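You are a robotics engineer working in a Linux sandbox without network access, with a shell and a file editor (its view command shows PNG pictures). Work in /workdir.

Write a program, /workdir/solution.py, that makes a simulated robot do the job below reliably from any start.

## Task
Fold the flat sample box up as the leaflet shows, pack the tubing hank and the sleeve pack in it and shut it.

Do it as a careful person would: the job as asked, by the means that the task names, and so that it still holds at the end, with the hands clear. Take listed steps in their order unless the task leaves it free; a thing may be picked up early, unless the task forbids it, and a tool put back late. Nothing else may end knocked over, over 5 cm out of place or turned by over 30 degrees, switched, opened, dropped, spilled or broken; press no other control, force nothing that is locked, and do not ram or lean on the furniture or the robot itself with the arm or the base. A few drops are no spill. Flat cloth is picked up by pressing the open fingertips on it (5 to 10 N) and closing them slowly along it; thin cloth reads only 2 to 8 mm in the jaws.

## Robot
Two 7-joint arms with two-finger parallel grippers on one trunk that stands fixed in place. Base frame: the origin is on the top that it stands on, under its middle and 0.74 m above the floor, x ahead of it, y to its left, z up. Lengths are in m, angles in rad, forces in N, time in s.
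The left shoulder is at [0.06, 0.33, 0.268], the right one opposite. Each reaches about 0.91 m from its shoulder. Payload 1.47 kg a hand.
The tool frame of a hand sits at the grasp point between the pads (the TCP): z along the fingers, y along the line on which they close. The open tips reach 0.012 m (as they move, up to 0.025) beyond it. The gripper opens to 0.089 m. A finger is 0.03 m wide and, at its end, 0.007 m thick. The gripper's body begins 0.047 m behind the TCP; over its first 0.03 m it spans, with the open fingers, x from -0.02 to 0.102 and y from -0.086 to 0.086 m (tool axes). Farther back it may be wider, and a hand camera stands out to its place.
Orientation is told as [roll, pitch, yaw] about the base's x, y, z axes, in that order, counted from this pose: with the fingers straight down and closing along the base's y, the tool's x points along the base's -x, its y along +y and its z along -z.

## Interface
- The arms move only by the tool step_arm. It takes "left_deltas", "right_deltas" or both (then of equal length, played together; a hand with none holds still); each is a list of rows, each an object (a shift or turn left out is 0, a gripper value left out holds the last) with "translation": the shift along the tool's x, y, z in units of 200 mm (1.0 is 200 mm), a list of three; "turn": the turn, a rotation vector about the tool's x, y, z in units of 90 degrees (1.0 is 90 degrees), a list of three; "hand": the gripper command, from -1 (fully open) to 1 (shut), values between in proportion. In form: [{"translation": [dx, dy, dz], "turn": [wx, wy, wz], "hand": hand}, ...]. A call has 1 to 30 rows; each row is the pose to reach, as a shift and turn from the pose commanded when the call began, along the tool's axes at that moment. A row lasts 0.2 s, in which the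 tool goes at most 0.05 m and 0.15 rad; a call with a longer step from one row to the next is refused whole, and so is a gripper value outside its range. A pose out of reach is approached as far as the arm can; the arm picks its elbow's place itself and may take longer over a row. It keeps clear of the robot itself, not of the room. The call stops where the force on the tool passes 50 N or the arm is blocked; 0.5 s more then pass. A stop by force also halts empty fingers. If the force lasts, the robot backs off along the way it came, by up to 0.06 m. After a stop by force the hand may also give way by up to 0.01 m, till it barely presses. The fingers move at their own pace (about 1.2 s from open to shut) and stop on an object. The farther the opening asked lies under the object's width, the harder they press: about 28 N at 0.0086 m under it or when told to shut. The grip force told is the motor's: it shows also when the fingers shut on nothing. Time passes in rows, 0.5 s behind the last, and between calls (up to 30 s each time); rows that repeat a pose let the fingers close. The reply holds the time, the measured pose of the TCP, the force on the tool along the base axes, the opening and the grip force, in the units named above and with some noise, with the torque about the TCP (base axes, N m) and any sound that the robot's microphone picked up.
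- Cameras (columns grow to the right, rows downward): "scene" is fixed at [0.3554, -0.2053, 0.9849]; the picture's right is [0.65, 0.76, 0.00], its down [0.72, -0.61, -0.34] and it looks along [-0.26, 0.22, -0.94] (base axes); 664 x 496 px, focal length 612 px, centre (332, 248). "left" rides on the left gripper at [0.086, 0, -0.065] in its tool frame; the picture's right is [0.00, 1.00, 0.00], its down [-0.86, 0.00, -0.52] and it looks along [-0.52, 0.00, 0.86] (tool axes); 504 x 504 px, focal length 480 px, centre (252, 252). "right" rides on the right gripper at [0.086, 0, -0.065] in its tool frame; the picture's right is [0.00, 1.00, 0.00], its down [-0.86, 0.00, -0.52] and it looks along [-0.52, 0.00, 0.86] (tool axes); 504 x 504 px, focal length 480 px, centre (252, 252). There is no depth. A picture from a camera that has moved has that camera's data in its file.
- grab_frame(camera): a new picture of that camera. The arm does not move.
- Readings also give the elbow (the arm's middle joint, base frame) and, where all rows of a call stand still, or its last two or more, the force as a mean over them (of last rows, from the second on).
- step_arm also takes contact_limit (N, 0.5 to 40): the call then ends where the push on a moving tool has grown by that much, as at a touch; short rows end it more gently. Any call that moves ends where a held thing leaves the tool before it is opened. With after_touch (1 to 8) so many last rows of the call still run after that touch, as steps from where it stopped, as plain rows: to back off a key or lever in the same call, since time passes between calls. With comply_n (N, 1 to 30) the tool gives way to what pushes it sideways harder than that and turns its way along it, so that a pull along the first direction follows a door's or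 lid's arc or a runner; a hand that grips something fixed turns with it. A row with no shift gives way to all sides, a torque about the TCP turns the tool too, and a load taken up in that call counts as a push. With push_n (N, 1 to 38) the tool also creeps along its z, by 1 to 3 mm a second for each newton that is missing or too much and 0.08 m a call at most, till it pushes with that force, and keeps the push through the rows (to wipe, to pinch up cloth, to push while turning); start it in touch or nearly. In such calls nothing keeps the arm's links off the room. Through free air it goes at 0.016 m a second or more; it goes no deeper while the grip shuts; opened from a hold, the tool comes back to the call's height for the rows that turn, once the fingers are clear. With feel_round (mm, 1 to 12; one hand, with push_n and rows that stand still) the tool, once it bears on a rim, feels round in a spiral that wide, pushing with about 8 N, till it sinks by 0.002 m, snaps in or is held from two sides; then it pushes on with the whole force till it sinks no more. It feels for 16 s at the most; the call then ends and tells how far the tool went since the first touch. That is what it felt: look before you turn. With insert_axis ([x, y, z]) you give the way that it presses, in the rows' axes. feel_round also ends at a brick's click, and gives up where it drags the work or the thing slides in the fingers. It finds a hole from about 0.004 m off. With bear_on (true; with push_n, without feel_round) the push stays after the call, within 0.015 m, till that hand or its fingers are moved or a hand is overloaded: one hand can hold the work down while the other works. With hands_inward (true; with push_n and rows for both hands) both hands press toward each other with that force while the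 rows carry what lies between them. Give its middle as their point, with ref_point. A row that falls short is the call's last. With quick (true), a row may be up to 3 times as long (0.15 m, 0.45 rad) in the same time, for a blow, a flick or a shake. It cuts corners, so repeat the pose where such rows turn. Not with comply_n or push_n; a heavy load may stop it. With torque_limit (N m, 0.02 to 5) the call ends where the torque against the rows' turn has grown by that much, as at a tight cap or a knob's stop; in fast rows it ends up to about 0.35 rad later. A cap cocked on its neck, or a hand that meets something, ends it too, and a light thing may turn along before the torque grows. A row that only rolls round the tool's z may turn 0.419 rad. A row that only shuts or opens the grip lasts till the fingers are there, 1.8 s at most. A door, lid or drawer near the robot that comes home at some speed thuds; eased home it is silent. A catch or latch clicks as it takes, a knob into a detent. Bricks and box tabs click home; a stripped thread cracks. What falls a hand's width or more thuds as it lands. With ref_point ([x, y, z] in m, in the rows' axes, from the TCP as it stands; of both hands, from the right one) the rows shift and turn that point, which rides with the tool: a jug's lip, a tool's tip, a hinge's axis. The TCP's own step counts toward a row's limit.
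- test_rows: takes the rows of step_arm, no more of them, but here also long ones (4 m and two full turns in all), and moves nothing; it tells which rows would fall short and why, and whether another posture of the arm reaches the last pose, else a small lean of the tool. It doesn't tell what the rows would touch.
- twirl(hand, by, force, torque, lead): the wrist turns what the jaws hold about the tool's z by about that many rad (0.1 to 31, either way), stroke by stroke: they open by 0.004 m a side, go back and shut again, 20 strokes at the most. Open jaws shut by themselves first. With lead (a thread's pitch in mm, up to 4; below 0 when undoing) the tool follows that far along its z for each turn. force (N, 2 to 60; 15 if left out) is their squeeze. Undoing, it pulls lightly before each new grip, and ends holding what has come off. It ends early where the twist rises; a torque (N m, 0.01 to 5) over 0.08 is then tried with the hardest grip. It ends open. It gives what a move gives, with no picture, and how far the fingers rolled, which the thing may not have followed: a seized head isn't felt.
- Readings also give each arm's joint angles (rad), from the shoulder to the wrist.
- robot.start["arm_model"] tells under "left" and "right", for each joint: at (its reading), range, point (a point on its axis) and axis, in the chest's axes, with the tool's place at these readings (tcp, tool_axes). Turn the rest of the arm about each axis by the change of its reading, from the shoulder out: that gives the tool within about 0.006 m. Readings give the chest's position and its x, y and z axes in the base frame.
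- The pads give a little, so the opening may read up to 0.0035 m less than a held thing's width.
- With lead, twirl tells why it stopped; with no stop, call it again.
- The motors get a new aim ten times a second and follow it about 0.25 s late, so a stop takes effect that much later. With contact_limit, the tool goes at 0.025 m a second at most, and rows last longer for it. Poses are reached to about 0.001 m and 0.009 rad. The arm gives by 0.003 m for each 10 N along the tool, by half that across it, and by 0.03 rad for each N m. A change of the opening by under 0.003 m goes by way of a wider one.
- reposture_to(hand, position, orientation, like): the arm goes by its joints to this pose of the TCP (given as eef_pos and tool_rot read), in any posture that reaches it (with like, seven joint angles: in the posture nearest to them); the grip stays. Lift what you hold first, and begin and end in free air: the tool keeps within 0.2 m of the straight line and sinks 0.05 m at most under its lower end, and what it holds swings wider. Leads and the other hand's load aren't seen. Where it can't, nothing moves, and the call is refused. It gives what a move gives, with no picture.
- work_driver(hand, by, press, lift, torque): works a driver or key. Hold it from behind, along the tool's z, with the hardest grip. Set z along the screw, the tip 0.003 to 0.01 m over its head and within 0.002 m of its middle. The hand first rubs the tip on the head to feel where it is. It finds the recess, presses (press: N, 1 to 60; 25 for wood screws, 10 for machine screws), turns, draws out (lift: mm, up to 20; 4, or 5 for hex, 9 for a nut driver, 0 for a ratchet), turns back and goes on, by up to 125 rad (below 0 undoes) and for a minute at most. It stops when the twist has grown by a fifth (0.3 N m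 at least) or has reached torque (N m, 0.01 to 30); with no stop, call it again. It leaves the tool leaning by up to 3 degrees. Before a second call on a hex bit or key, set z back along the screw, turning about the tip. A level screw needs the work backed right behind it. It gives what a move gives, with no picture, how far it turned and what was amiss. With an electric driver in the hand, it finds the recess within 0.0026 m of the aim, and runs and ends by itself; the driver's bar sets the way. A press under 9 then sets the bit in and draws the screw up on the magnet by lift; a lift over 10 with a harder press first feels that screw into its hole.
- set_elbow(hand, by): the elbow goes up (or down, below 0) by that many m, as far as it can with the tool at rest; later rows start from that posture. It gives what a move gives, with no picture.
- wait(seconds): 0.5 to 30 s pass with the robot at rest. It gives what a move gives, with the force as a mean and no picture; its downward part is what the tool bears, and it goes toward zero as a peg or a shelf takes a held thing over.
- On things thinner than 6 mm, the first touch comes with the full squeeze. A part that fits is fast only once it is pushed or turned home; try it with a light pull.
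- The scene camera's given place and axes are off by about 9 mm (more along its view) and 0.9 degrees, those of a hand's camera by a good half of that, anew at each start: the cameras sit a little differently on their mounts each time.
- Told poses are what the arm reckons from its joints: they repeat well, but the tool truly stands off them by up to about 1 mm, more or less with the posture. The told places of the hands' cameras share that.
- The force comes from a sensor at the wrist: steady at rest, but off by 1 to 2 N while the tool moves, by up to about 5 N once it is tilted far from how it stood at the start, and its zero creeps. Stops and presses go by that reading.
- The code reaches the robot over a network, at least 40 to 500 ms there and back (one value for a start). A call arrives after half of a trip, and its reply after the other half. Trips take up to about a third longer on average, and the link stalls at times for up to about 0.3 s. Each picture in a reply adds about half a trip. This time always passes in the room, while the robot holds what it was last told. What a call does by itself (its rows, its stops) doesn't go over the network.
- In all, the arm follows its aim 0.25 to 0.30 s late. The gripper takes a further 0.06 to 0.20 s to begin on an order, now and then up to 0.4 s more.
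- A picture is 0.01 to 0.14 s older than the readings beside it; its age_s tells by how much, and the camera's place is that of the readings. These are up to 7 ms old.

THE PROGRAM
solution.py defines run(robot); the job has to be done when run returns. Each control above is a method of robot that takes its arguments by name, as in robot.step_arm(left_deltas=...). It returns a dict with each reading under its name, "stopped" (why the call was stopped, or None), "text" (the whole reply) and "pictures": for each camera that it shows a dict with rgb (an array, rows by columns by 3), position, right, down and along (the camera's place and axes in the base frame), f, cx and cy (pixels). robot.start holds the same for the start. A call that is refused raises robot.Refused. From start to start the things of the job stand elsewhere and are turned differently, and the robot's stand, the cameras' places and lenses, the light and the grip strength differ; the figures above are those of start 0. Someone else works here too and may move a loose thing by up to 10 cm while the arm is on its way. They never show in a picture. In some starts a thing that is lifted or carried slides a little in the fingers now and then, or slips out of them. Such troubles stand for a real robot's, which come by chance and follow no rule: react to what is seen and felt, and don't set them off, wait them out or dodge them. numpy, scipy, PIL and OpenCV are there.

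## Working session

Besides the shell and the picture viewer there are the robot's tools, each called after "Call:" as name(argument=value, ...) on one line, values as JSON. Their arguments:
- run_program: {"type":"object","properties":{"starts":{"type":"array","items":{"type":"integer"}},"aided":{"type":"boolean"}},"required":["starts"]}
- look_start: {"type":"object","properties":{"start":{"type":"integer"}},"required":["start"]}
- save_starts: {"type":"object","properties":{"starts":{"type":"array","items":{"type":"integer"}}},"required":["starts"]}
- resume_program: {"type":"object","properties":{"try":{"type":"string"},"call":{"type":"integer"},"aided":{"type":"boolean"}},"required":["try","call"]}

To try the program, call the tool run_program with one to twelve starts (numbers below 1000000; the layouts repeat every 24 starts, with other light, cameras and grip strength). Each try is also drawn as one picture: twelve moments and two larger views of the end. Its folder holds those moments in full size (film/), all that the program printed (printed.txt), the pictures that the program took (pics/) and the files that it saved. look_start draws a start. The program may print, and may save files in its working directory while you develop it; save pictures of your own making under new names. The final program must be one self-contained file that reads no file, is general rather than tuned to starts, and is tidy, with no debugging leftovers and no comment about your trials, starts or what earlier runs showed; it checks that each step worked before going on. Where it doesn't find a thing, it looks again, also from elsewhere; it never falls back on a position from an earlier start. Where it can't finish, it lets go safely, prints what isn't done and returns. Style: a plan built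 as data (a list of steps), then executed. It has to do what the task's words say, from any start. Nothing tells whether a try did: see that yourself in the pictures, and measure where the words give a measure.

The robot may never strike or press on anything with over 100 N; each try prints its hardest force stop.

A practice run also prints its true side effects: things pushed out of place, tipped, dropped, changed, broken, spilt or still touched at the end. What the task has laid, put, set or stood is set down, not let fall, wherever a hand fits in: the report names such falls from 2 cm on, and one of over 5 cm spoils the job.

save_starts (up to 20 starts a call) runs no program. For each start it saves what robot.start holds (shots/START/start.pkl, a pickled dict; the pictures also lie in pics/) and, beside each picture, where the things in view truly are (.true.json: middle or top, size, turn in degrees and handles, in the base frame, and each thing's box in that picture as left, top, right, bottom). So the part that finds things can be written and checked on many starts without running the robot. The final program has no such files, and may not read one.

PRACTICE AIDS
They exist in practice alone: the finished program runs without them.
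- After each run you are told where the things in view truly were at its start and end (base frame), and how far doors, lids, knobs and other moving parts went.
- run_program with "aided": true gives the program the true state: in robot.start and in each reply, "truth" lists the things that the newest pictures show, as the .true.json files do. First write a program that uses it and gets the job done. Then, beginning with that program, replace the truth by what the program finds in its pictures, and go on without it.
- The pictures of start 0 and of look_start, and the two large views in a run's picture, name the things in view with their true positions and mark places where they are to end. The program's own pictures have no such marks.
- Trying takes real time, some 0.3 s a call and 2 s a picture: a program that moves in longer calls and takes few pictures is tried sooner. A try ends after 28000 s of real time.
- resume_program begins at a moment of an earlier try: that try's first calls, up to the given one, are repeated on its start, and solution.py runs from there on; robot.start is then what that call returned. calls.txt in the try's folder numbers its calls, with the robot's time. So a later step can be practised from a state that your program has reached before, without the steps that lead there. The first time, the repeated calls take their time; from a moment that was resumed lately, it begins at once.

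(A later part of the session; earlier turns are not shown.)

```bash
cd /workdir && cat dev/core.py dev/model.py dev/steps.py
```

```text
import contextlib
import itertools
import math
import re
from dataclasses import dataclass, field, replace

import cv2
import numpy as np
from scipy.spatial import cKDTree
from scipy.spatial.transform import Rotation

# ---------------------------------------------------------------- geometry (mm, degrees)

DOWN = np.diag([-1.0, 1.0, -1.0])   # tool axes with the fingers straight down
TIP = 24.5                          # the shut fingertips, beyond the TCP
WRIST = 271                         # the wrist, behind them
SHOULDER = {'left': np.array([60.0, 330, 268]), 'right': np.array([60.0, -330, 268])}
FULL_GAP = 88.7
UP = np.array([0.0, 0.0, 1.0])
HANDS = ('left', 'right')
OTHER = {'left': 'right', 'right': 'left'}
JOINT_GIVE = 1.3                    # mrad per newton metre
TOOL_GIVE = np.diag([0.1, 0.18, 0.22])   # mm per newton


def sin(a):
    return math.sin(math.radians(a))


def cos(a):
    return math.cos(math.radians(a))


def wrap(a):
    return (a + 180) % 360 - 180


def azimuth(v):
    return math.degrees(math.atan2(v[1], v[0]))


def heading(az):
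    return np.array([cos(az), sin(az), 0.0])


def turn(axis, a):
    return Rotation.from_euler(axis, a, degrees=True).as_matrix()


def rotvec(matrix):
    return Rotation.from_matrix(matrix).as_rotvec()


def attitude(cam, lean=0, to=0):
    """Tool axes: the camera's side faces azimuth cam, then the wrist leans toward azimuth to."""
    return turn('z', to) @ turn('y', lean) @ turn('z', cam + 180 - to) @ DOWN


@dataclass(frozen=True)
class Way:
    """A waypoint of the shut fingertips; step is the travel per row, wait the rows spent there."""
    tip: np.ndarray
    axes: np.ndarray
    step: float = 40
    gap: float = None
    wait: int = 0

    def shifted(self, by, **changes):
        return replace(self, tip=self.tip + by, **changes)


@dataclass(frozen=True)
class Frame:
    """A place on the table."""
    x: float = 0
    y: float = 0
    yaw: float = 0

    @property
    def axes(self):
        return turn('z', self.yaw)

    def to_base(self, p):
        return np.asarray(p, float) @ self.axes.T + [self.x, self.y, 0]

    def to_local(self, p):
        return (np.asarray(p, float) - [self.x, self.y, 0]) @ self.axes

    def moved(self, x=0, y=0, yaw=0):
        return Frame(*self.to_base([x, y, 0])[:2], self.yaw + yaw)

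    def way(self, tip, axes, **options):
        return Way(self.to_base(tip), self.axes @ axes, **options)

    def toward(self, goal, share):
        return Frame(self.x + share * (goal.x - self.x), self.y + share * (goal.y - self.y),
                     self.yaw + share * wrap(goal.yaw - self.yaw))

    def near(self, other, mm, degrees=180):
        return math.hypot(self.x - other.x, self.y - other.y) <= mm and abs(wrap(self.yaw - other.yaw)) <= degrees


class Failed(Exception):
    """A step did not work."""


# ---------------------------------------------------------------- where the hands can go

COLUMNS = [(0, 0, 47, 0, 90), (0, 0, 22, 0, 900), (42, 0, 32, 85, 120), (-50, 0, 36, 85, 135),   # x, y, radius, foot, top
           (60, 330, 64, 0, 560), (60, -330, 64, 0, 560)]


def shortening(gap):
    """How far the open fingertips stay behind the shut ones."""
    return 54.3 - math.sqrt(55 ** 2 - (gap / 2 - 9) ** 2)


def hand_balls(way, gap):
    """The middles and radii of balls that enclose the hand."""
    balls = np.array([(x, s * y, z, r) for s in (1, -1) for x, y, z, r in (
        *[(x, gap / 2 + 4, z, 9) for x in (-8, 8) for z in (-8, -24)],
        (0, gap / 2 + 8, -44, 17), (0, 33 + 0.38 * gap, -78, 22), (0, 20, -135, 40))]
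        + [(84, 0, -104, 27), (-42, 0, -122, 26), (0, 0, -200, 46), (0, 0, -WRIST, 50)])
    return way.tip + balls[:, :3] @ way.axes.T, balls[:, 3]


def apart(one, other):
    """The room between two hands in these poses."""
    (places, radii), (others, other_radii) = hand_balls(one, 0), hand_balls(other, 0)
    return (np.linalg.norm(places[:, None] - others, axis=2) - radii[:, None] - other_radii).min()


def leeway(hand, way, gap=0):
    """Roughly how many mm a pose lies inside what the arm can do and clear of the robot's own parts and the table."""
    wrist = way.tip - WRIST * way.axes[:, 2]
    reach = wrist - SHOULDER[hand]
    forearm = reach - 297 * UP
    places, radii = hand_balls(way, gap)
    arm = np.linspace(SHOULDER[hand], wrist, 12)
    slack = [np.linalg.norm(reach) - 203, 640 - np.linalg.norm(reach), np.hypot(arm[:, 0], arm[:, 1]).min() - 105,
             2 * (160 - abs(wrap(azimuth(reach) - azimuth(way.axes[:, 0])))),
             4 * (math.degrees(math.acos(forearm @ way.axes[:, 2] / np.linalg.norm(forearm))) - 14),
             3 * (places[:, 2] - radii - 4)[radii > 20].min()]
    for x, y, radius, foot, top in COLUMNS:
        aside = np.hypot(places[:, 0] - x, places[:, 1] - y) - radius
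        beyond = np.maximum(np.maximum(foot - places[:, 2], places[:, 2] - top), 0)
        slack.append((np.hypot(np.maximum(aside, 0), beyond) - radii).min())
    return min(slack)


def round_shoulder(hand, start, end, count=6):
    """Waypoints on an arc round the shoulder, along which the tool only turns about the vertical."""
    a, b = (start.tip - SHOULDER[hand]), (end.tip - SHOULDER[hand])
    sweep = wrap(azimuth(b) - azimuth(a))
    spin = sweep + wrap(azimuth(end.axes[:, 0]) - azimuth(b)) - wrap(azimuth(start.axes[:, 0]) - azimuth(a))
    return [Way(SHOULDER[hand] + heading(azimuth(a) + t * sweep) * ((1 - t) * np.hypot(*a[:2]) + t * np.hypot(*b[:2]))
                + UP * ((1 - t) * a[2] + t * b[2]), turn('z', t * spin) @ start.axes, step=25)
            for t in np.linspace(0, 1, count + 1)]


# ---------------------------------------------------------------- the arms

class Arms:
    """Plays waypoints on the robot and keeps track of what it was last told."""

    def __init__(self, robot):
        self.robot = robot
        self.reply = robot.start
        self.models = robot.start.get('arm_model') or MODELS
        self.aim = {hand: self.measured(hand) for hand in HANDS}
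        self.zero = {hand: np.zeros(3) for hand in HANDS}
        self.order = dict.fromkeys(HANDS)
        self.sounds = ''

    def measured(self, hand):
        axes = Rotation.from_euler('xyz', self.reply[hand + '_tool_rot']).as_matrix() @ DOWN
        return Way(1000 * np.array(self.reply[hand + '_eef_pos']) + TIP * axes[:, 2], axes)

    def force(self, hand):
        return np.array(self.reply.get(hand + '_mean force', self.reply[hand + '_force'])) - self.zero[hand]

    def tare(self, hand):
        self.zero[hand] = self.zero[hand] + self.force(hand)

    def gap(self, hand):
        return 1000 * self.reply[hand + '_finger_gap']

    def holds(self, hand):
        """Whether something keeps the fingers from closing as far as they were told to."""
        return self.order[hand] is not None and self.gap(hand) > self.order[hand] + 1.2

    @staticmethod
    def between(start, ways):
        """One waypoint per row."""
        out = []
        for way in ways:
            spin = rotvec(start.axes.T @ way.axes)
            count = max(1, math.ceil(np.linalg.norm(way.tip - start.tip) / way.step),
                        math.ceil(np.linalg.norm(spin) / 0.14))
            for k in range(1, count + 1):
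                axes = start.axes @ Rotation.from_rotvec(spin * k / count).as_matrix()
                out.append(Way(start.tip + (way.tip - start.tip) * k / count, axes, gap=way.gap))
            out += [out[-1]] * way.wait
            start = way
        return out

    def rows(self, hand, ways):
        start, out = self.aim[hand], []
        for way in ways:
            shift = way.tip - TIP * way.axes[:, 2] - start.tip + TIP * start.axes[:, 2]
            out.append({'translation': (start.axes.T @ shift / 200).tolist(),
                        'turn': (rotvec(start.axes.T @ way.axes) / (math.pi / 2)).tolist()})
            if way.gap not in (None, self.order[hand]):   # the same order again would open the fingers for a moment
                self.order[hand] = way.gap
                out[-1]['hand'] = float(np.clip(1 - 2 * way.gap / FULL_GAP, -1, 1))
        return out

    def go(self, paths, holding=False, **options):
        """Plays {hand: waypoints}. Returns False where a contact_limit ended the move."""
        paths = {hand: self.between(self.aim[hand], ways) for hand, ways in paths.items()}
        count = max(map(len, paths.values()))
        paths = {hand: ways + ways[-1:] * (count - len(ways)) for hand, ways in paths.items()}
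        done = 0
        while done < count:
            part = {hand: ways[done:done + 30] for hand, ways in paths.items()}
            self.reply = self.robot.step_arm(
                **{hand + '_deltas': self.rows(hand, ways) for hand, ways in part.items()}, **options)
            self.sounds += self.reply['text']
            self.aim.update({hand: ways[-1] for hand, ways in part.items()})
            DBG(self, paths)  # DEV
            stopped = self.reply['stopped'] or ('out of reach' in self.reply['text'] and 'out of reach')
            if stopped:
                meant, self.aim = self.aim, {hand: self.measured(hand) for hand in HANDS}
                for hand in paths:
                    if abs(self.gap(hand) - (self.order[hand] or 0)) > 6:
                        self.order[hand] = None
                if 'left the tool' in stopped and not holding:
                    # A finger that slides off the card counts as losing a hold: take the move up again.
                    row = int(re.search(r'row (\d+)', stopped).group(1))
                    for hand in set(HANDS) - set(paths):
                        self.go({hand: [replace(meant[hand], gap=None, step=4, wait=1)]})
                    return self.go({hand: ways[done + row - 1:] for hand, ways in paths.items()}, **options)
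                if 'contact_limit' in options and self.reply['stopped']:
                    return False
                raise Failed('a move fell short: ' + stopped)
            done += 30
        return True

    def swing(self, hand, way):
        """Goes there by the joints, through free air, and ends with the elbow up and the wrist unflipped."""
        side = 1 if hand == 'right' else -1
        reach = way.tip - WRIST * way.axes[:, 2] - SHOULDER[hand]
        facing, camera = azimuth(reach), azimuth(way.axes[:, 0])
        like = [side * facing / 3, -15, side * facing * 2 / 3, 150, 0, 40, side * wrap(facing - camera)]
        self.reply = self.robot.reposture_to(
            hand=hand, position=((way.tip - TIP * way.axes[:, 2]) / 1000).tolist(), like=np.radians(like).tolist(),
            orientation=Rotation.from_matrix(way.axes @ DOWN.T).as_euler('xyz').tolist())
        self.aim[hand] = self.measured(hand)
        DBG(self, [hand], q=True)  # DEV

    def give(self, hand):
        """The matrix by which the fingertips yield to a force, in the arm's present posture."""
        model, tool = self.models[hand], self.aim[hand].axes
        tip = self.measured(hand).tip / 1000 - self.reply['chest position']
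        axes, shift, levers = np.eye(3), np.zeros(3), []
        for point, axis, by in zip(model['point'], model['axis'], np.subtract(self.reply[hand + '_joint angles'], model['at'])):
            levers.append(np.cross(axes @ axis, tip - axes @ point - shift))
            bend = Rotation.from_rotvec(np.multiply(axis, by)).as_matrix()
            axes, shift = axes @ bend, shift + axes @ (point - bend @ point)
        return JOINT_GIVE * np.transpose(levers) @ levers + tool @ TOOL_GIVE @ tool.T

    def press(self, wanted):
        """Shifts the hands, which are in touch or nearly, till each feels its force: {hand: force}."""
        for attempt in range(9):
            paths = {}
            for hand, force in wanted.items():
                miss = self.force(hand) - force
                if np.linalg.norm(miss) > (1.2 + 0.1 * np.linalg.norm(force)) * (1 + attempt // 5):
                    by = self.give(hand) @ miss
                    by *= min(0.9 if attempt < 3 else 0.6, 9 / np.linalg.norm(by))
                    paths[hand] = [self.aim[hand].shifted(by, step=1.5, gap=None, wait=2)]
            if not paths:
                return
            self.go(paths)
        raise Failed('the fingers found nothing firm to bear on')


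# ---------------------------------------------------------------- the box

def mirrored(half):
    return half + [(-x, y) for x, y in reversed(half)]


def blank_panels():
    """name: (parent, a point of the crease, the way the panel runs from it, outline), all as the blank lies flat.

    The box's x runs along the front wall, its y from the front wall to the lid, from the middle of the floor."""
    panels = {
        'floor': (None, None, None, mirrored([(81.5, -64), (81.5, 64)])),
        'front wall': ('floor', (0, -64), (0, -1), mirrored([(83, -64), (83, -103.2)])),
        'wall top': ('front wall', (0, -103.2), (0, -1), mirrored([(79, -103.2), (79, -110.1)])),
        'inner wall': ('wall top', (0, -110.1), (0, -1), mirrored([(79, -110.1), (76, -146.5)])),
        'back wall': ('floor', (0, 64), (0, 1), mirrored([(81.5, 64), (81.5, 103)])),
        'lid': ('back wall', (0, 103), (0, 1), mirrored([(77, 103), (77, 221)])),
        'flap': ('lid', (0, 221), (0, 1), mirrored([(72, 221), (60, 251.5)])),
    }
    for s, side in ((1, 'right'), (-1, 'left')):
        def flip(points):
            return [(s * x, y) for x, y in points]
        panels[side + ' side'] = ('floor', (s * 81.5, 0), (s, 0),
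                                  flip([(81.5, -60.7), (120.5, -60.7), (120.5, 60.7), (81.5, 60.7)]))
        panels[side + ' front ear'] = (side + ' side', (0, -60.7), (0, -1),
                                       flip([(84, -60.7), (119.5, -60.7), (119.5, -90), (108.5, -110), (84, -110)]))
        panels[side + ' back ear'] = (side + ' side', (0, 60.7), (0, 1),
                                      flip([(84, 60.7), (119.5, 60.7), (119.5, 86), (108.5, 105.5), (84, 105.5)]))
        panels[side + ' wing'] = ('lid', (s * 77, 0), (s, 0),
                                  flip([(77, 109), (85, 111), (95, 120), (107, 143), (107, 202), (77, 213)]))
    return panels


PANELS = blank_panels()


def panel_pose(name, angles):
    """The turn and shift that take a panel from the flat blank to its place, given the creases' angles."""
    parent, point, runs, _ = PANELS[name]
    if parent is None:
        return np.eye(3), np.zeros(3)
    axes, shift = panel_pose(parent, angles)
    pivot = np.array([*point, 1.5])
    fold = Rotation.from_rotvec(np.cross([*runs, 0], [0, 0, 1]) * math.radians(angles.get(name, 0))).as_matrix()
    return axes @ fold, shift + axes @ (pivot - fold @ pivot)


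def on_panel(name, angles, points):
    axes, shift = panel_pose(name, angles)
    return np.asarray(points, float) @ axes.T + shift


def prism(outline, foot, top):
    return np.array([(x, y, z) for z in (foot, top) for x, y in outline], float)


def spread(outline, z, spacing=10):
    """Points all over a convex outline, at that height."""
    corners = np.array(outline, float)
    rim = np.concatenate([np.linspace(a, b, int(math.dist(a, b) / spacing) + 1, endpoint=False)
                          for a, b in zip(corners, np.roll(corners, -1, 0))])
    grid = [p for p in itertools.product(*[np.arange(low + spacing, high, spacing) for low, high in zip(rim.min(0), rim.max(0))])
            if cv2.pointPolygonTest(corners.astype(np.float32), p, True) > spacing / 2]
    return np.array([(x, y, z) for x, y in (*rim, *grid)])


PANEL_SOLIDS = [(name, prism(panel[3], 0, 3)) for name, panel in PANELS.items()] + [
    ('inner wall', prism([(s * x, y) for x, y in ((26, -146), (29, -149.3), (61, -149.3), (64, -146))], 0, 3)) for s in (1, -1)]
PANEL_POINTS = {name: spread(panel[3], 1.5) for name, panel in PANELS.items()}


def box_points(angles):
    return np.concatenate([on_panel(name, angles, points) for name, points in PANEL_POINTS.items()])


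# ---------------------------------------------------------------- the plan

ON_FLOOR_LEFT = Hold('right', -26, 20, attitude(205, 30, 205), 0)
ON_FLOOR_RIGHT = Hold('left', 26, 20, attitude(-25, 30, -25), 180)
ON_FLOOR_BACK = Hold('left', 5, 26, attitude(60, 32, 60), -90)
ON_FLOOR_FRONT = Hold('right', 34, -8, attitude(-90, 20, -90), 90)
ON_LID_RIGHT = Hold('right', 26, 172, attitude(0, 28, 0), 180)
ON_LID_LEFT = Hold('left', -26, 172, attitude(180, 28, 180), 0)
ON_LID_FRONT = Hold('right', 39, 130, attitude(0, 28, -90), 90)
ON_FRONT_CORNER = Hold('right', 86.5, -60, attitude(0, 28, 0), 170, z=31.5)

PLAN = [
    Step('find the blank, the hank and the pack', Job.survey),
    Step('raise the right side', Job.fold, (Crease('right side', 'left', 0, 81.5, 39, 20, -15, dwell=60), ON_FLOOR_LEFT, 167),
         SIDES_PLACE, {'right side': 89}),
    Step('raise the left side', Job.fold, (Crease('left side', 'right', 180, 81.5, 39, -20, 15, dwell=60), ON_FLOOR_RIGHT, 167),
         SIDES_PLACE, {'left side': 89}),
    Step('fold the right ears in', Job.fold_ears, (1, ON_FLOOR_LEFT), SIDES_PLACE, {'right front ear': 90, 'right back ear': 90}),
    Step('fold the left ears in', Job.fold_ears, (-1, ON_FLOOR_RIGHT), SIDES_PLACE, {'left front ear': 90, 'left back ear': 90}),
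    Step('raise the front wall', Job.fold, (Crease('front wall', 'right', -90, 64, 82.5, 0, 15, knee=39.2), ON_FLOOR_BACK, 180),
         FRONT_PLACE, {'front wall': 52, 'wall top': 38}),
    Step('roll the inner wall in', Job.roll_in, (ON_FLOOR_BACK,), FRONT_PLACE, {'front wall': 89, 'wall top': 84, 'inner wall': 95}),
    Step('fold the left wing', Job.fold, (Crease('left wing', 'left', 180, 77, 30, -172, -15), ON_LID_RIGHT, 174),
         LID_PLACE, {'left wing': 92}),
    Step('fold the flap', Job.fold, (Crease('flap', 'left', 90, 221, 30.5, -39, -15), ON_LID_FRONT, 117), LID_PLACE, {'flap': 57}),
    Step('fold the right wing', Job.fold, (Crease('right wing', 'right', 0, 77, 30, 172, 15), ON_LID_LEFT, 177),
         LID_PLACE, {'right wing': 92}),
    Step('lift the lid off the table', Job.lift_lid, (ON_FLOOR_FRONT,), LID_PLACE, {'back wall': 22}),
    Step('raise the back wall', Job.raise_back_wall, (ON_FLOOR_FRONT,), LID_PLACE, {'back wall': 38}),
    Step('pack the tubing hank', Job.pack, (HANK, -25, 2, (-90, -50, -130, 90)), LID_PLACE),
    Step('pack the sleeve pack', Job.pack, (PACK, 44, 2, (90, -90)), LID_PLACE),
    Step('shut the lid', Job.shut_lid, (ON_FRONT_CORNER,), LID_PLACE, {'back wall': 87, 'lid': 93, 'flap': 87}),
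]


def run(robot):
    job = Job(robot)
    for index, step in enumerate(PLAN):
        if index < D.first: continue  # DEV
        D.step = index  # DEV
        try:
            job.carry_out(step)
        except (Failed, robot.Refused) as why:
            print(f'Stopped, as {why}. Not done: ' + '; '.join(rest.name for rest in PLAN[index:]) + '.')
            log('NOTE STOPPED', step.name, why)  # DEV
            return
    print('The box is folded, packed and shut.')
```

```bash
cd /workdir && cat dev/plan.py dev/eyes.py; cat dev/mk.sh dev/sum.sh
```

```text
# ---------------------------------------------------------------- the things to pack

@dataclass(frozen=True)
class Grip:
    """How a thing is taken, in its own frame: where, with the camera's side toward which azimuth, and its width there."""
    x: float
    y: float
    cam: float
    width: float
    opening: float
    askew: float = 0   # by this much the closing jaws turn it

    def way(self, place, lean, z=0, **options):
        axes = attitude(self.cam + self.askew, lean, self.cam + self.askew)
        return place.way([self.x, self.y, z + 2 + finger_drop(axes)], axes, **options)


@dataclass(frozen=True, eq=False)
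class Thing:
    name: str
    solids: list        # the corners of its convex parts
    radius: float
    alike: int          # it looks the same when turned by that much
    grips: list
    awkward_grips: list
    plain_from: float   # under this height its colour can't be relied on

    def points(self):
        corners = np.concatenate(self.solids)
        return spread(cv2.convexHull(np.float32(corners[:, :2]))[:, 0], corners[:, 2].max())

    def turned(self, place):
        return [place.moved(yaw=a) for a in range(0, 360, self.alike)]

    def like(self, place, other):
        """That place, turned as nearly like the other as makes no difference, or None if they are not close."""
        place = replace(place, yaw=other.yaw) if self.alike < 180 else place
        return next((turned for turned in self.turned(place) if turned.near(other, 12, 9)), None)


HANK_SECTION = ((20, 8.5), (23, 15), (31, 17), (39, 15), (42, 8.5), (39, 2), (23, 2))
HANK = Thing('tubing hank', [np.array([r * heading(a) + z * UP for r, z in HANK_SECTION for a in (start, start + 20)])
                             for start in range(0, 360, 20)], 42, 20,
             [Grip(0, 30.5, cam, 22, 37) for cam in (0, 180)], [], 0)
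PACK = Thing('sleeve pack', [prism(mirrored([(35, -20), (35, 20)]), 0, 25)], 40, 180,
             [Grip(0, 0, cam, 40, 64) for cam in (0, 180)] + [Grip(0, 0, cam, 70, 88) for cam in (90, -90)],
             [Grip(x, 0, cam, 40, 80, askew) for cam in (0, 180) for x in (-18, 0, 18) for askew in (-24, 0, 24)], 15)
THINGS = (HANK, PACK)


# ---------------------------------------------------------------- choosing how to reach

TABLE_REACH = 303                    # nothing is pressed or set down farther ahead than this
SIDES_PLACE = Frame(248, 0, 90)      # where the box lies while its sides, its front and its lid are worked on
FRONT_PLACE = Frame(240, -5, 38)
LID_PLACE = Frame(208, -60, 0)
SPARE_PLACES = [Frame(x, s * y, 90) for x, y in ((255, 305), (275, 297), (170, 285)) for s in (1, -1)]
BLANK_MIDDLE = 45                    # along the box's y
PRESS_POINTS = [(s * x, y, 3) for s in (1, -1) for x, y in (
    (101, -85), (101, -35), (101, 0), (101, 35), (101, 83), (45, -128), (55, -83), (55, 130), (55, 195), (91, 172), (40, 236))]


def finger_reach(axes, direction):
    """How far the shut fingers stand out from their middle in that direction."""
    x, y, _ = np.abs(direction @ axes)
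    return max(15.5 * x + 6.5 * y, 8 * x + 12.5 * y)


def finger_drop(axes):
    """How far the lowest corner of the shut fingertips lies under their middle."""
    return 15.5 * abs(axes[2, 0]) + 6.5 * abs(axes[2, 1])


def blank_between(start, goal, share):
    """A place of the box as it turns about the blank's middle on the way to the goal."""
    return start.moved(y=BLANK_MIDDLE).toward(goal.moved(y=BLANK_MIDDLE), share).moved(y=-BLANK_MIDDLE)


def plan_drag(start, goal):
    """The paths of two fingers that press on the flat blank and take it as far toward the goal as they can, and its place then."""
    def path(point, share, count):
        places = [blank_between(start, goal, t) for t in np.linspace(0, share, count)]
        attitudes = [turn('z', place.yaw - places[count // 2].yaw) @ attitude(0, 8) for place in places]
        return [Way(place.to_base(point) - 15.5 * axes[:, 0], axes) for place, axes in zip(places, attitudes)]

    for share in (1, 0.8, 0.6, 0.45, 0.33, 0.25, 0.18, 0.12):
        paths = {point: path(point, share, 7) for point in PRESS_POINTS}
        room = {(hand, point): min(min(leeway(hand, way), TABLE_REACH - 12 - way.tip[0], 30) for way in paths[point])
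                for hand in HANDS for point in PRESS_POINTS}
        pairs = [(min(room['left', a], room['right', b]) + math.dist(a, b) / 5, a, b)
                 for a, b in itertools.permutations(PRESS_POINTS, 2)
                 if min(room['left', a], room['right', b]) > 8 and math.dist(a, b) > 190
                 and all(one.tip[1] - other.tip[1] > 155 for one, other in zip(paths[a], paths[b]))]
        if pairs:
            points = dict(zip(HANDS, max(pairs)[1:]))
            length = max(6 * math.dist(paths[point][0].tip, paths[point][1].tip) for point in points.values())
            return {hand: path(point, share, int(length / 3) + 2) for hand, point in points.items()}, blank_between(start, goal, share)
    raise Failed('the hands cannot reach the blank')


def work_area(start, angles, goal):
    """The floor plan of what the box sweeps over on its way to the goal and as it is folded, as a polygon."""
    flat, shares = box_points({}), np.linspace(0, 1, 12)
    points = [blank_between(start, goal, t).to_base(box_points(angles)) for t in shares]
    points += [SIDES_PLACE.toward(FRONT_PLACE, t).to_base(flat) for t in shares]
    points += [FRONT_PLACE.toward(LID_PLACE, t).to_base(flat[flat[:, 1] > -65]) for t in shares]
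    points.append(LID_PLACE.to_base([(20, 292, 0), (60, 292, 0), (-150, 185, 0), (150, 185, 0)]))   # the fingers at the flaps
    return cv2.convexHull(np.concatenate(points)[:, :2].astype(np.float32))


def in_area(area, thing, place):
    return cv2.pointPolygonTest(area, (place.x, place.y), True) > -thing.radius - 8


def plan_carry(sources, goals, grips, obstacles, shunned):
    """The hand, grip, lean, source, goal and height of the carry that leaves the arm the most leeway, or None."""
    def free(way, gap):
        places, radii = hand_balls(way, gap)
        return (obstacles.query(places)[0] > radii - 2).all()

    def height(source, goal):
        line = np.linspace([source.x, source.y], [goal.x, goal.y], 12)
        passed = np.linalg.norm(obstacles.data[:, None, :2] - line, axis=2).min(1) < 95
        return obstacles.data[passed, 2].max(initial=-5) + 22

    best, heights = (-math.inf, None), {goal: height(sources[0], goal) for goal in goals}
    for hand, lean, grip, source in itertools.product(HANDS, (0, 10, 20, 28, 34, -15, -30), grips, sources):
        start = grip.way(source, lean)
        cost = abs(lean) / 2 + abs(grip.askew) / 3 + abs(grip.x) / 3 + 20 * (SHOULDER[hand][1] * source.y < 0)
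        if 30 - cost <= best[0] or (hand, grip, lean) in shunned:
            continue
        first = min(leeway(hand, start, grip.opening), leeway(hand, start.shifted(70 * UP), grip.opening), 30)
        if first <= 0 or first - cost <= best[0] or not free(start, grip.opening):
            continue
        for goal, clear in heights.items():
            end = replace(grip, askew=0).way(goal, lean)
            arc = round_shoulder(hand, start.shifted(clear * UP), end.shifted(clear * UP))
            least = min(first, *[leeway(hand, way, grip.width) for way in (*arc, end)])
            if least > 0 and least - cost > best[0] and free(end.shifted(3 * UP), grip.width + 9):
                best = (least - cost, (hand, grip, lean, source, goal, clear))
    return best[1]


def viewpoint(x, y, az, distance=420):
    """The pose from which a hand's camera looks down at that spot from azimuth az."""
    axes = attitude(az, 2, az)
    eye = np.array([x, y, 0]) + distance * (sin(33) * heading(az) + cos(33) * UP)
    return Way(eye - axes @ [86, 0, -65 - TIP], axes)


def both_ways(x, y, az):
    return {'left': viewpoint(x, y, az), 'right': viewpoint(x, -y, -az)}


AT_BOX = both_ways(215, 0, 65)
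ASIDE = both_ways(175, 250, 10)
FARTHER_OUT = both_ways(230, 330, -10)
ACROSS = [{hand: way} for az in (-45, 10) for hand, way in both_ways(215, 0, az).items()]


# ---------------------------------------------------------------- seeing

TINTS = {   # of the logarithms of red, green and blue as against the table's: about 1 on that kind of thing
    'card': lambda red, green, blue: (red - blue - 0.2 * np.maximum(blue, -0.45)) / 0.33,
    HANK: lambda red, green, blue: (green - red / 2 - blue / 2) / 0.45,
    PACK: lambda red, green, blue: (0.2 * red - 1.4 * green + 1.2 * blue) / 0.7}
CELL, PLAN_CORNER, PLAN_SIZE = 3, np.array([-240, -576]), (288, 384)   # the table from above: mm a cell, origin, cells


def paint(size, polygons):
    mask = np.zeros(size[::-1], np.uint8)
    for corners in polygons:
        cv2.fillConvexPoly(mask, cv2.convexHull(np.int32(np.clip(corners, -9999, 9999) * 8)), 1, shift=3)
    return mask


def sample(image, pixels):
    pixels = np.float32(pixels).reshape(len(pixels), -1, 2)
    return cv2.remap(image, pixels, None, cv2.INTER_LINEAR)


def filled(kind, cells):
    """Closes the gaps that glare, print, ties and a hole leave in a thing."""
    return cells if kind == 'card' else cv2.morphologyEx(cells, cv2.MORPH_CLOSE, cv2.getStructuringElement(cv2.MORPH_ELLIPSE, (19, 19)))


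def border(mask):
    return cv2.dilate(np.uint8(mask), np.ones((5, 5))) - mask


def ring(x, y, radius, foot, top):
    return prism([(x + radius * cos(a), y + radius * sin(a)) for a in range(0, 360, 30)], foot, top)


class View:
    """A picture from a hand's camera. The mount tells how that sits off its told place, in mm and mrad."""

    def __init__(self, hand, picture, mount, balls):
        self.hand, self.mount = hand, mount
        self.told = 1000 * np.array(picture['position']), np.array([picture[key] for key in ('right', 'down', 'along')]).T
        self.focal, self.centre = picture['f'], np.array([picture['cx'], picture['cy']]) - 0.5
        self.logs = np.log(cv2.GaussianBlur(np.float32(picture['rgb']), (0, 0), 0.7) + 8)
        self.size = self.logs.shape[1::-1]
        self.table = None
        hidden = paint(self.size, [self.project(ring(x, y, radius + 4, foot, min(top, self.told[0][2] - 60)))
                                   for x, y, radius, foot, top in COLUMNS])
        for place, radius in zip(*balls):
            depth = (place - self.told[0]) @ self.told[1][:, 2]
            if depth > radius + 20:
                cv2.circle(hidden, self.project(place).astype(int).tolist(), int(self.focal * (radius + 2) / depth), 1, -1)
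        self.free = np.float32(1 - hidden)

    def camera(self, mount=None):
        (eye, axes), mount = self.told, self.mount if mount is None else mount
        return eye + axes @ mount[:3], axes @ cv2.Rodrigues(mount[3:] / 1000)[0]

    def project(self, points, mount=None):
        eye, axes = self.camera(mount)
        local = (points - eye) @ axes
        return self.focal * local[..., :2] / np.maximum(local[..., 2:], 5) + self.centre

    def colours(self, region):
        return self.logs[paint(self.size, [self.project(region)]) * self.free > 0]

    def tint(self, kind):
        return np.float32(TINTS[kind](*cv2.split(self.logs - self.table)))

    def from_above(self, kind):
        """For each cell of the table: 1 where the camera sees that kind of thing before it, -1 where not, 0 where it can't tell."""
        cells = np.dstack(np.meshgrid(*map(np.arange, PLAN_SIZE))) * CELL + PLAN_CORNER
        tint = self.tint(kind)
        vote = np.clip(4 * tint - 2, -1, 1) * self.free * (kind != 'card' or tint < 3)
        return filled(kind, sample(np.float32(vote), self.project(np.dstack([cells, 0 * cells[..., 0]]))))

    def shadow(self, kind, solids):
        """The cells of the table that these solids cover from the camera."""
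        eye = self.camera()[0]
        cast = [eye[:2] + (corners - eye)[:, :2] * eye[2] / np.maximum(eye[2] - corners[:, 2:], 20) for corners in solids]
        return filled(kind, paint(PLAN_SIZE, [(corners - PLAN_CORNER) / CELL for corners in cast]))

    def silhouette(self, kind, solids):
        """Points along the solids' outline, as weights of their corners, and the outward directions there."""
        corners = self.project(np.concatenate(solids))
        weights, normals, first = [], [], 0
        for solid in solids:
            hull = first + cv2.convexHull(np.float32(corners[first:first + len(solid)]), returnPoints=False)[:, 0]
            first += len(solid)
            for a, b in zip(hull, np.roll(hull, -1)):
                along = corners[b] - corners[a]
                count = min(round(np.hypot(*along) / 6), 60)
                for k in range(count):
                    weights.append(np.zeros(len(corners)))
                    weights[-1][[a, b]] = count - k - 0.5, k + 0.5
                    normals.append(along[::-1] * (1, -1) / np.hypot(*along))
        weights = np.reshape(weights, (-1, len(corners)))
        weights, normals = weights / weights.sum(1, keepdims=True), np.reshape(normals, (-1, 2))
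        if not len(weights):
            return weights, normals
        points = weights @ np.concatenate(solids)
        across = self.project(points)[:, None] + normals[:, None] * np.array([-5, 2.5, 5, 8])[:, None]
        covered = np.float32(paint(self.size, [self.project(solid) for solid in solids]))
        outer = (sample(covered, across[:, 1:]).max(1) < 0.5) & (sample(self.free, across).min(1) > 0.99)
        outer &= kind == 'card' or points[:, 2] > kind.plain_from
        return weights[outer], normals[outer]

    def edges(self, kind, pixels, normals, reach):
        """How far along each normal that kind of thing's colour ends, or nan."""
        steps = np.arange(-reach - 3, reach + 3.1, 0.5)
        across = pixels[:, None] + normals[:, None] * steps[:, None]
        tint = np.clip(sample(self.tint(kind), across), -0.5, 2)
        free = sample(self.free, across) > 0.99
        is_edge = (tint[:, :-12] > 0.55) & (tint[:, 12:] < np.maximum(0.7, tint[:, :-12] - 0.8)) & free[:, :-12] & free[:, 12:]
        fall = (tint[:, 4:-8] - tint[:, 8:-4]) * is_edge
        best = (fall / (1 + (steps[6:-6] / reach) ** 2)).argmax(1)
        return np.where(fall[np.arange(len(fall)), best] > 0.25, steps[6 + best], np.nan)


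def solids_at(kind, place, angles):
    parts = [on_panel(name, angles, corners) for name, corners in PANEL_SOLIDS] if kind == 'card' else kind.solids
    return [place.to_base(corners) for corners in parts]


def search(views, kind, guess, angles, turns, reach=500):
    """The place at which the model covers most of its colour and least else."""
    spectra = [np.fft.rfft2(view.from_above(kind)) for view in views]
    shifts = [CELL * np.fft.fftfreq(count, 1 / count) for count in PLAN_SIZE]
    xs, ys = np.meshgrid(guess.x + shifts[0], guess.y + shifts[1])
    away = np.hypot(xs - guess.x, ys - guess.y)
    cost = away / 30 + 1e6 * ((away > reach) | (np.abs(xs - 200) > 270) | (np.abs(ys) > 450))
    best = []
    for yaw in turns:
        solids = solids_at(kind, guess.moved(yaw=yaw), angles)
        shapes = [np.float32(shadow) - border(shadow) for shadow in (view.shadow(kind, solids) for view in views)]
        scores = np.fft.irfft2(sum(spectrum * np.fft.rfft2(shape).conj() for shape, spectrum in zip(shapes, spectra))) - cost
        cell = scores.argmax()
        best.append((scores.flat[cell] - abs(yaw) / 30, xs.flat[cell], ys.flat[cell], wrap(guess.yaw + yaw)))
    return Frame(*max(best)[1:])


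def refine(views, kind, place, angles, creases=(), mounts=None, reaches=(14, 8, 5, 3, 3)):
    """Fits the place, these creases and these mounts to the outlines. Also tells what share of the outlines then fits."""
    hands = list(mounts or ())
    prior = np.array([place.x, place.y, place.yaw, 0, *[angles[name] for name in creases], *np.zeros(6 * len(hands))], float)
    doubt = np.array([30, 30, 10, 0.5, *[6] * len(creases), *[3, 3, 3, 6, 6, 6] * len(hands)])
    values = prior.copy()

    def solids(values):
        return solids_at(kind, Frame(*values[:3]), {**angles, **dict(zip(creases, values[4:]))})

    def pixels(values, marks):
        corners, mounted = np.concatenate(solids(values)), dict(zip(hands, values[4 + len(creases):].reshape(-1, 6)))
        return [view.project(weights @ corners, mounted.get(view.hand)) + values[3] * normals for view, weights, normals in marks]

    share = 0
    for reach in reaches:
        marks = [mark for view in views if len((mark := (view, *view.silhouette(kind, solids(values))))[1])]
        if sum(len(mark[1]) for mark in marks) < 12:
            break
        now = pixels(values, marks)
        miss = np.concatenate([view.edges(kind, at, normals, reach) for (view, _, normals), at in zip(marks, now)])
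        normals, now, share = np.concatenate([mark[2] for mark in marks]), np.concatenate(now), np.mean(np.abs(miss) <= 2)
        slopes = np.transpose([((np.concatenate(pixels(values + step, marks)) - now) * normals).sum(1) * 10
                               for step in np.eye(len(values)) / 10])[~np.isnan(miss)]
        miss, change = miss[~np.isnan(miss)], np.zeros(len(values))
        for scale in np.geomspace(reach, max(1, reach / 4), 5):
            weighted = slopes.T / 4 / (1 + ((miss - slopes @ change) / scale) ** 2) ** 2
            change = np.linalg.solve(weighted @ slopes + np.diag(doubt ** -2), weighted @ miss + (prior - values) / doubt ** 2)
        values += change
        for hand, mount in zip(hands, values[4 + len(creases):].reshape(-1, 6)):
            mounts[hand][:] = mount
        refine.last = values, miss - slopes @ change  # DEV
    return Frame(*values[:3]), {**angles, **dict(zip(creases, values[4:]))}, share


def bend_to_fit(views, place, angles):
    """Tries other angles for each crease in turn and keeps those that explain the pictures clearly better. Also gives the score."""
    votes = [view.from_above('card') for view in views]

    def score(tried):
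        solids = solids_at('card', place, tried)
        return (sum((vote * view.shadow('card', solids)).sum() for view, vote in zip(views, votes))
                - sum(30 + abs(tried[name] - angle) / 2 for name, angle in angles.items() if tried[name] != angle))

    best = angles
    for _ in range(2):
        before = best
        for name in angles:
            best = max([best, *[{**best, name: angle} for angle in (angles[name], *range(-40 * ('ear' in name), 101, 10))]], key=score)
        if best == before:
            break
    return score(best), best


class Eyes:
    """Finds the box and the things by fitting their outlines to the pictures of the hands' cameras."""

    def __init__(self, robot, arms):
        self.robot, self.arms = robot, arms
        self.mounts = {hand: np.zeros(6) for hand in HANDS}
        self.table = {}

    def view(self, hand):
        picture = self.robot.grab_frame(camera=hand)['pictures'][hand]
        balls = [hand_balls(self.arms.measured(each), self.arms.gap(each)) for each in HANDS]
        view = View(hand, picture, self.mounts[hand], [np.concatenate(part) for part in zip(*balls)])
        if hand not in self.table:   # a camera's first picture is of the mostly bare table before its shoulder
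            side = np.sign(SHOULDER[hand][1])
            self.table[hand] = np.median(view.colours(prism(list(itertools.product((130, 295), (side * 170, side * 390))), 0, 0)), 0)
        view.table = self.table[hand]
        return view

    def calibrate(self, views):
        """The flat blank's place, or None. Views from all round it also tell how the cameras sit on the hands."""
        for mount in self.mounts.values():
            mount[:] = 0
        place = search(views, 'card', Frame(200, 0, 0), {}, range(-180, 180, 5))
        place, _, share = refine(views, 'card', place, {}, mounts=self.mounts, reaches=(20, 14, 8, 5, 3, 3, 3))
        log('NOTE calib', round(share, 2), self.mounts)  # DEV
        return place if share > 0.7 else None

    def follow(self, views, box, angles, expect):
        """The box's place and angles, or None. It was last seen as box and angles tell, and should since have changed by expect."""
        fits = []
        for guess in [{**angles, **expect}] + [angles] * bool(expect):
            place, _, share = refine(views, 'card', box, guess)
            if share < 0.8:
                place = refine(views, 'card', search(views, 'card', box, guess, range(-60, 61, 4)), guess)[0]
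            score, bent = bend_to_fit(views, place, guess)
            fits.append((score - 40 * len(fits), *refine(views, 'card', place, bent, list(bent), reaches=(8, 5, 3, 3))))
            if fits[-1][3] > 0.93 and bent == guess:
                break
        _, place, angles, share = max(fits, key=lambda fit: fit[0])
        self.share = share  # DEV
        return (place, angles) if share > 0.6 else None

    def confirms(self, view, box, angles):
        """Whether the box's outline, as far as it is in the picture, is where it should be."""
        place, _, share = refine([view], 'card', box, angles)
        self.wrong = round(share, 2), round(math.hypot(place.x - box.x, place.y - box.y), 1), round(place.yaw - box.yaw, 1)  # DEV
        return len(view.silhouette('card', solids_at('card', box, angles))[1]) < 25 or (share > 0.35 and place.near(box, 7, 3))

    def find(self, views, thing, last=None):
        """The thing's place, or None unless a picture shows its colour over most of its shape and hardly any around it."""
        def shows(view):
            vote, inside = view.from_above(thing), view.shadow(thing, solids_at(thing, place, {})) > 0
            around = border(border(inside) | inside) > 0
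            self.stats.append((round(vote[inside].mean(), 2), round((vote[around] > 0).mean(), 2)))  # DEV
            return vote[inside].mean() > 0.4 and (vote[around] > 0).mean() < 0.1

        place = Frame(last.x, last.y, 0) if last else Frame(200, 0, 0)
        self.stats = []  # DEV
        for reach in (140 if last else 500, 40):
            place = search(views, thing, place, {}, range(0, 180, 10) if thing.alike == 180 else [0], reach)
        views = [view for view in views if shows(view)]
        return refine(views, thing, place, {})[0] if views else None

    def top_line(self, hand, thing):
        """For each column of the hand's picture, the row in which a held thing begins."""
        coloured = cv2.erode(np.uint8(self.view(hand).tint(thing) > 0.5), np.ones((5, 5)))[150:]
        return np.where(coloured.any(0), coloured.argmax(0), 999)

    def shift_of(self, hand, thing, line):
        """By how many pixels a held thing has moved since it showed that top line."""
        shifts = np.abs(self.top_line(hand, thing) - line)[line < 999]
        log('NOTE hold', len(shifts), len(shifts) and np.percentile(shifts, (10, 50, 90)), round(self.arms.gap(hand), 1))  # DEV
        return np.percentile(shifts, 90) if len(shifts) else 0
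#!/bin/bash
# EYES=stub mk.sh [run call] ; EXTRA=file appended
cd /workdir
{ cat dev/core.py dev/model.py dev/plan.py dev/${EYES:-eyes}.py dev/job.py dev/steps.py dev/dbg.py $EXTRA
if [ -n "$1" ]; then echo "RESUME = $(grep "^($2, " $(find runs/$1* -name state.txt) | tail -1)"; fi
} > ${OUT:-solution.py}
python3 -m py_compile ${OUT:-solution.py}; date
#!/bin/bash
# sum.sh [run] : one line of events per start
python3 - "$@" <<'P'
import sys,glob,re,os
n=sys.argv[1] if len(sys.argv)>1 else sorted(os.listdir('/workdir/runs'))[-1][:3]
for d in sorted(glob.glob(f'/workdir/runs/{n}_*')):
    last={}; L=open(d+'/log.txt').read().split('\n'); out=[]; no=''
    for l in L:
        m=re.match(r'#(\d+)',l); no=m.group(0) if m else no
        if l.startswith('ACT'): out.append('|'+''.join(w[:2] for w in re.split('[ _]',l[4:]))[:8]+no)
        elif ' SEE ' in l:
            kv=dict(re.findall(r'([A-Z]+)=(-?\d+)',l)); ch={k:v for k,v in kv.items() if abs(int(v)-int(last.get(k,0)))>2}; last.update(ch)
            b=re.search(r'box=\[ *(\S+) +(\S+?) *\] (\S+) t(\S+)',l); off=b and max(abs(float(x)) for x in b.groups())>1.6
            out.append(''.join(f'{k}{v}' for k,v in ch.items())+(f'({float(b[1]):.0f},{float(b[2]):.0f},{float(b[3]):.0f}'+(f',t{b[4]})' if float(b[4]) else ')') if off else ''))
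        elif re.search('thud|crack|out of reach|passed its|blocked|NOTE (?!carry|hold|refused|calib)',l): out.append(no+' '+re.search('(heard|out of reach|passed its|blocked|NOTE).{0,100}|$',l)[0])
    print(d[-11:],' '.join(o for o in out if o),'| refused',sum('NOTE refused' in l for l in L),'END',re.findall(r'#\d+ (\d+s)','\n'.join(L))[-1:],open(d+'/printed.txt').read()[-40:].strip())
P
date
```

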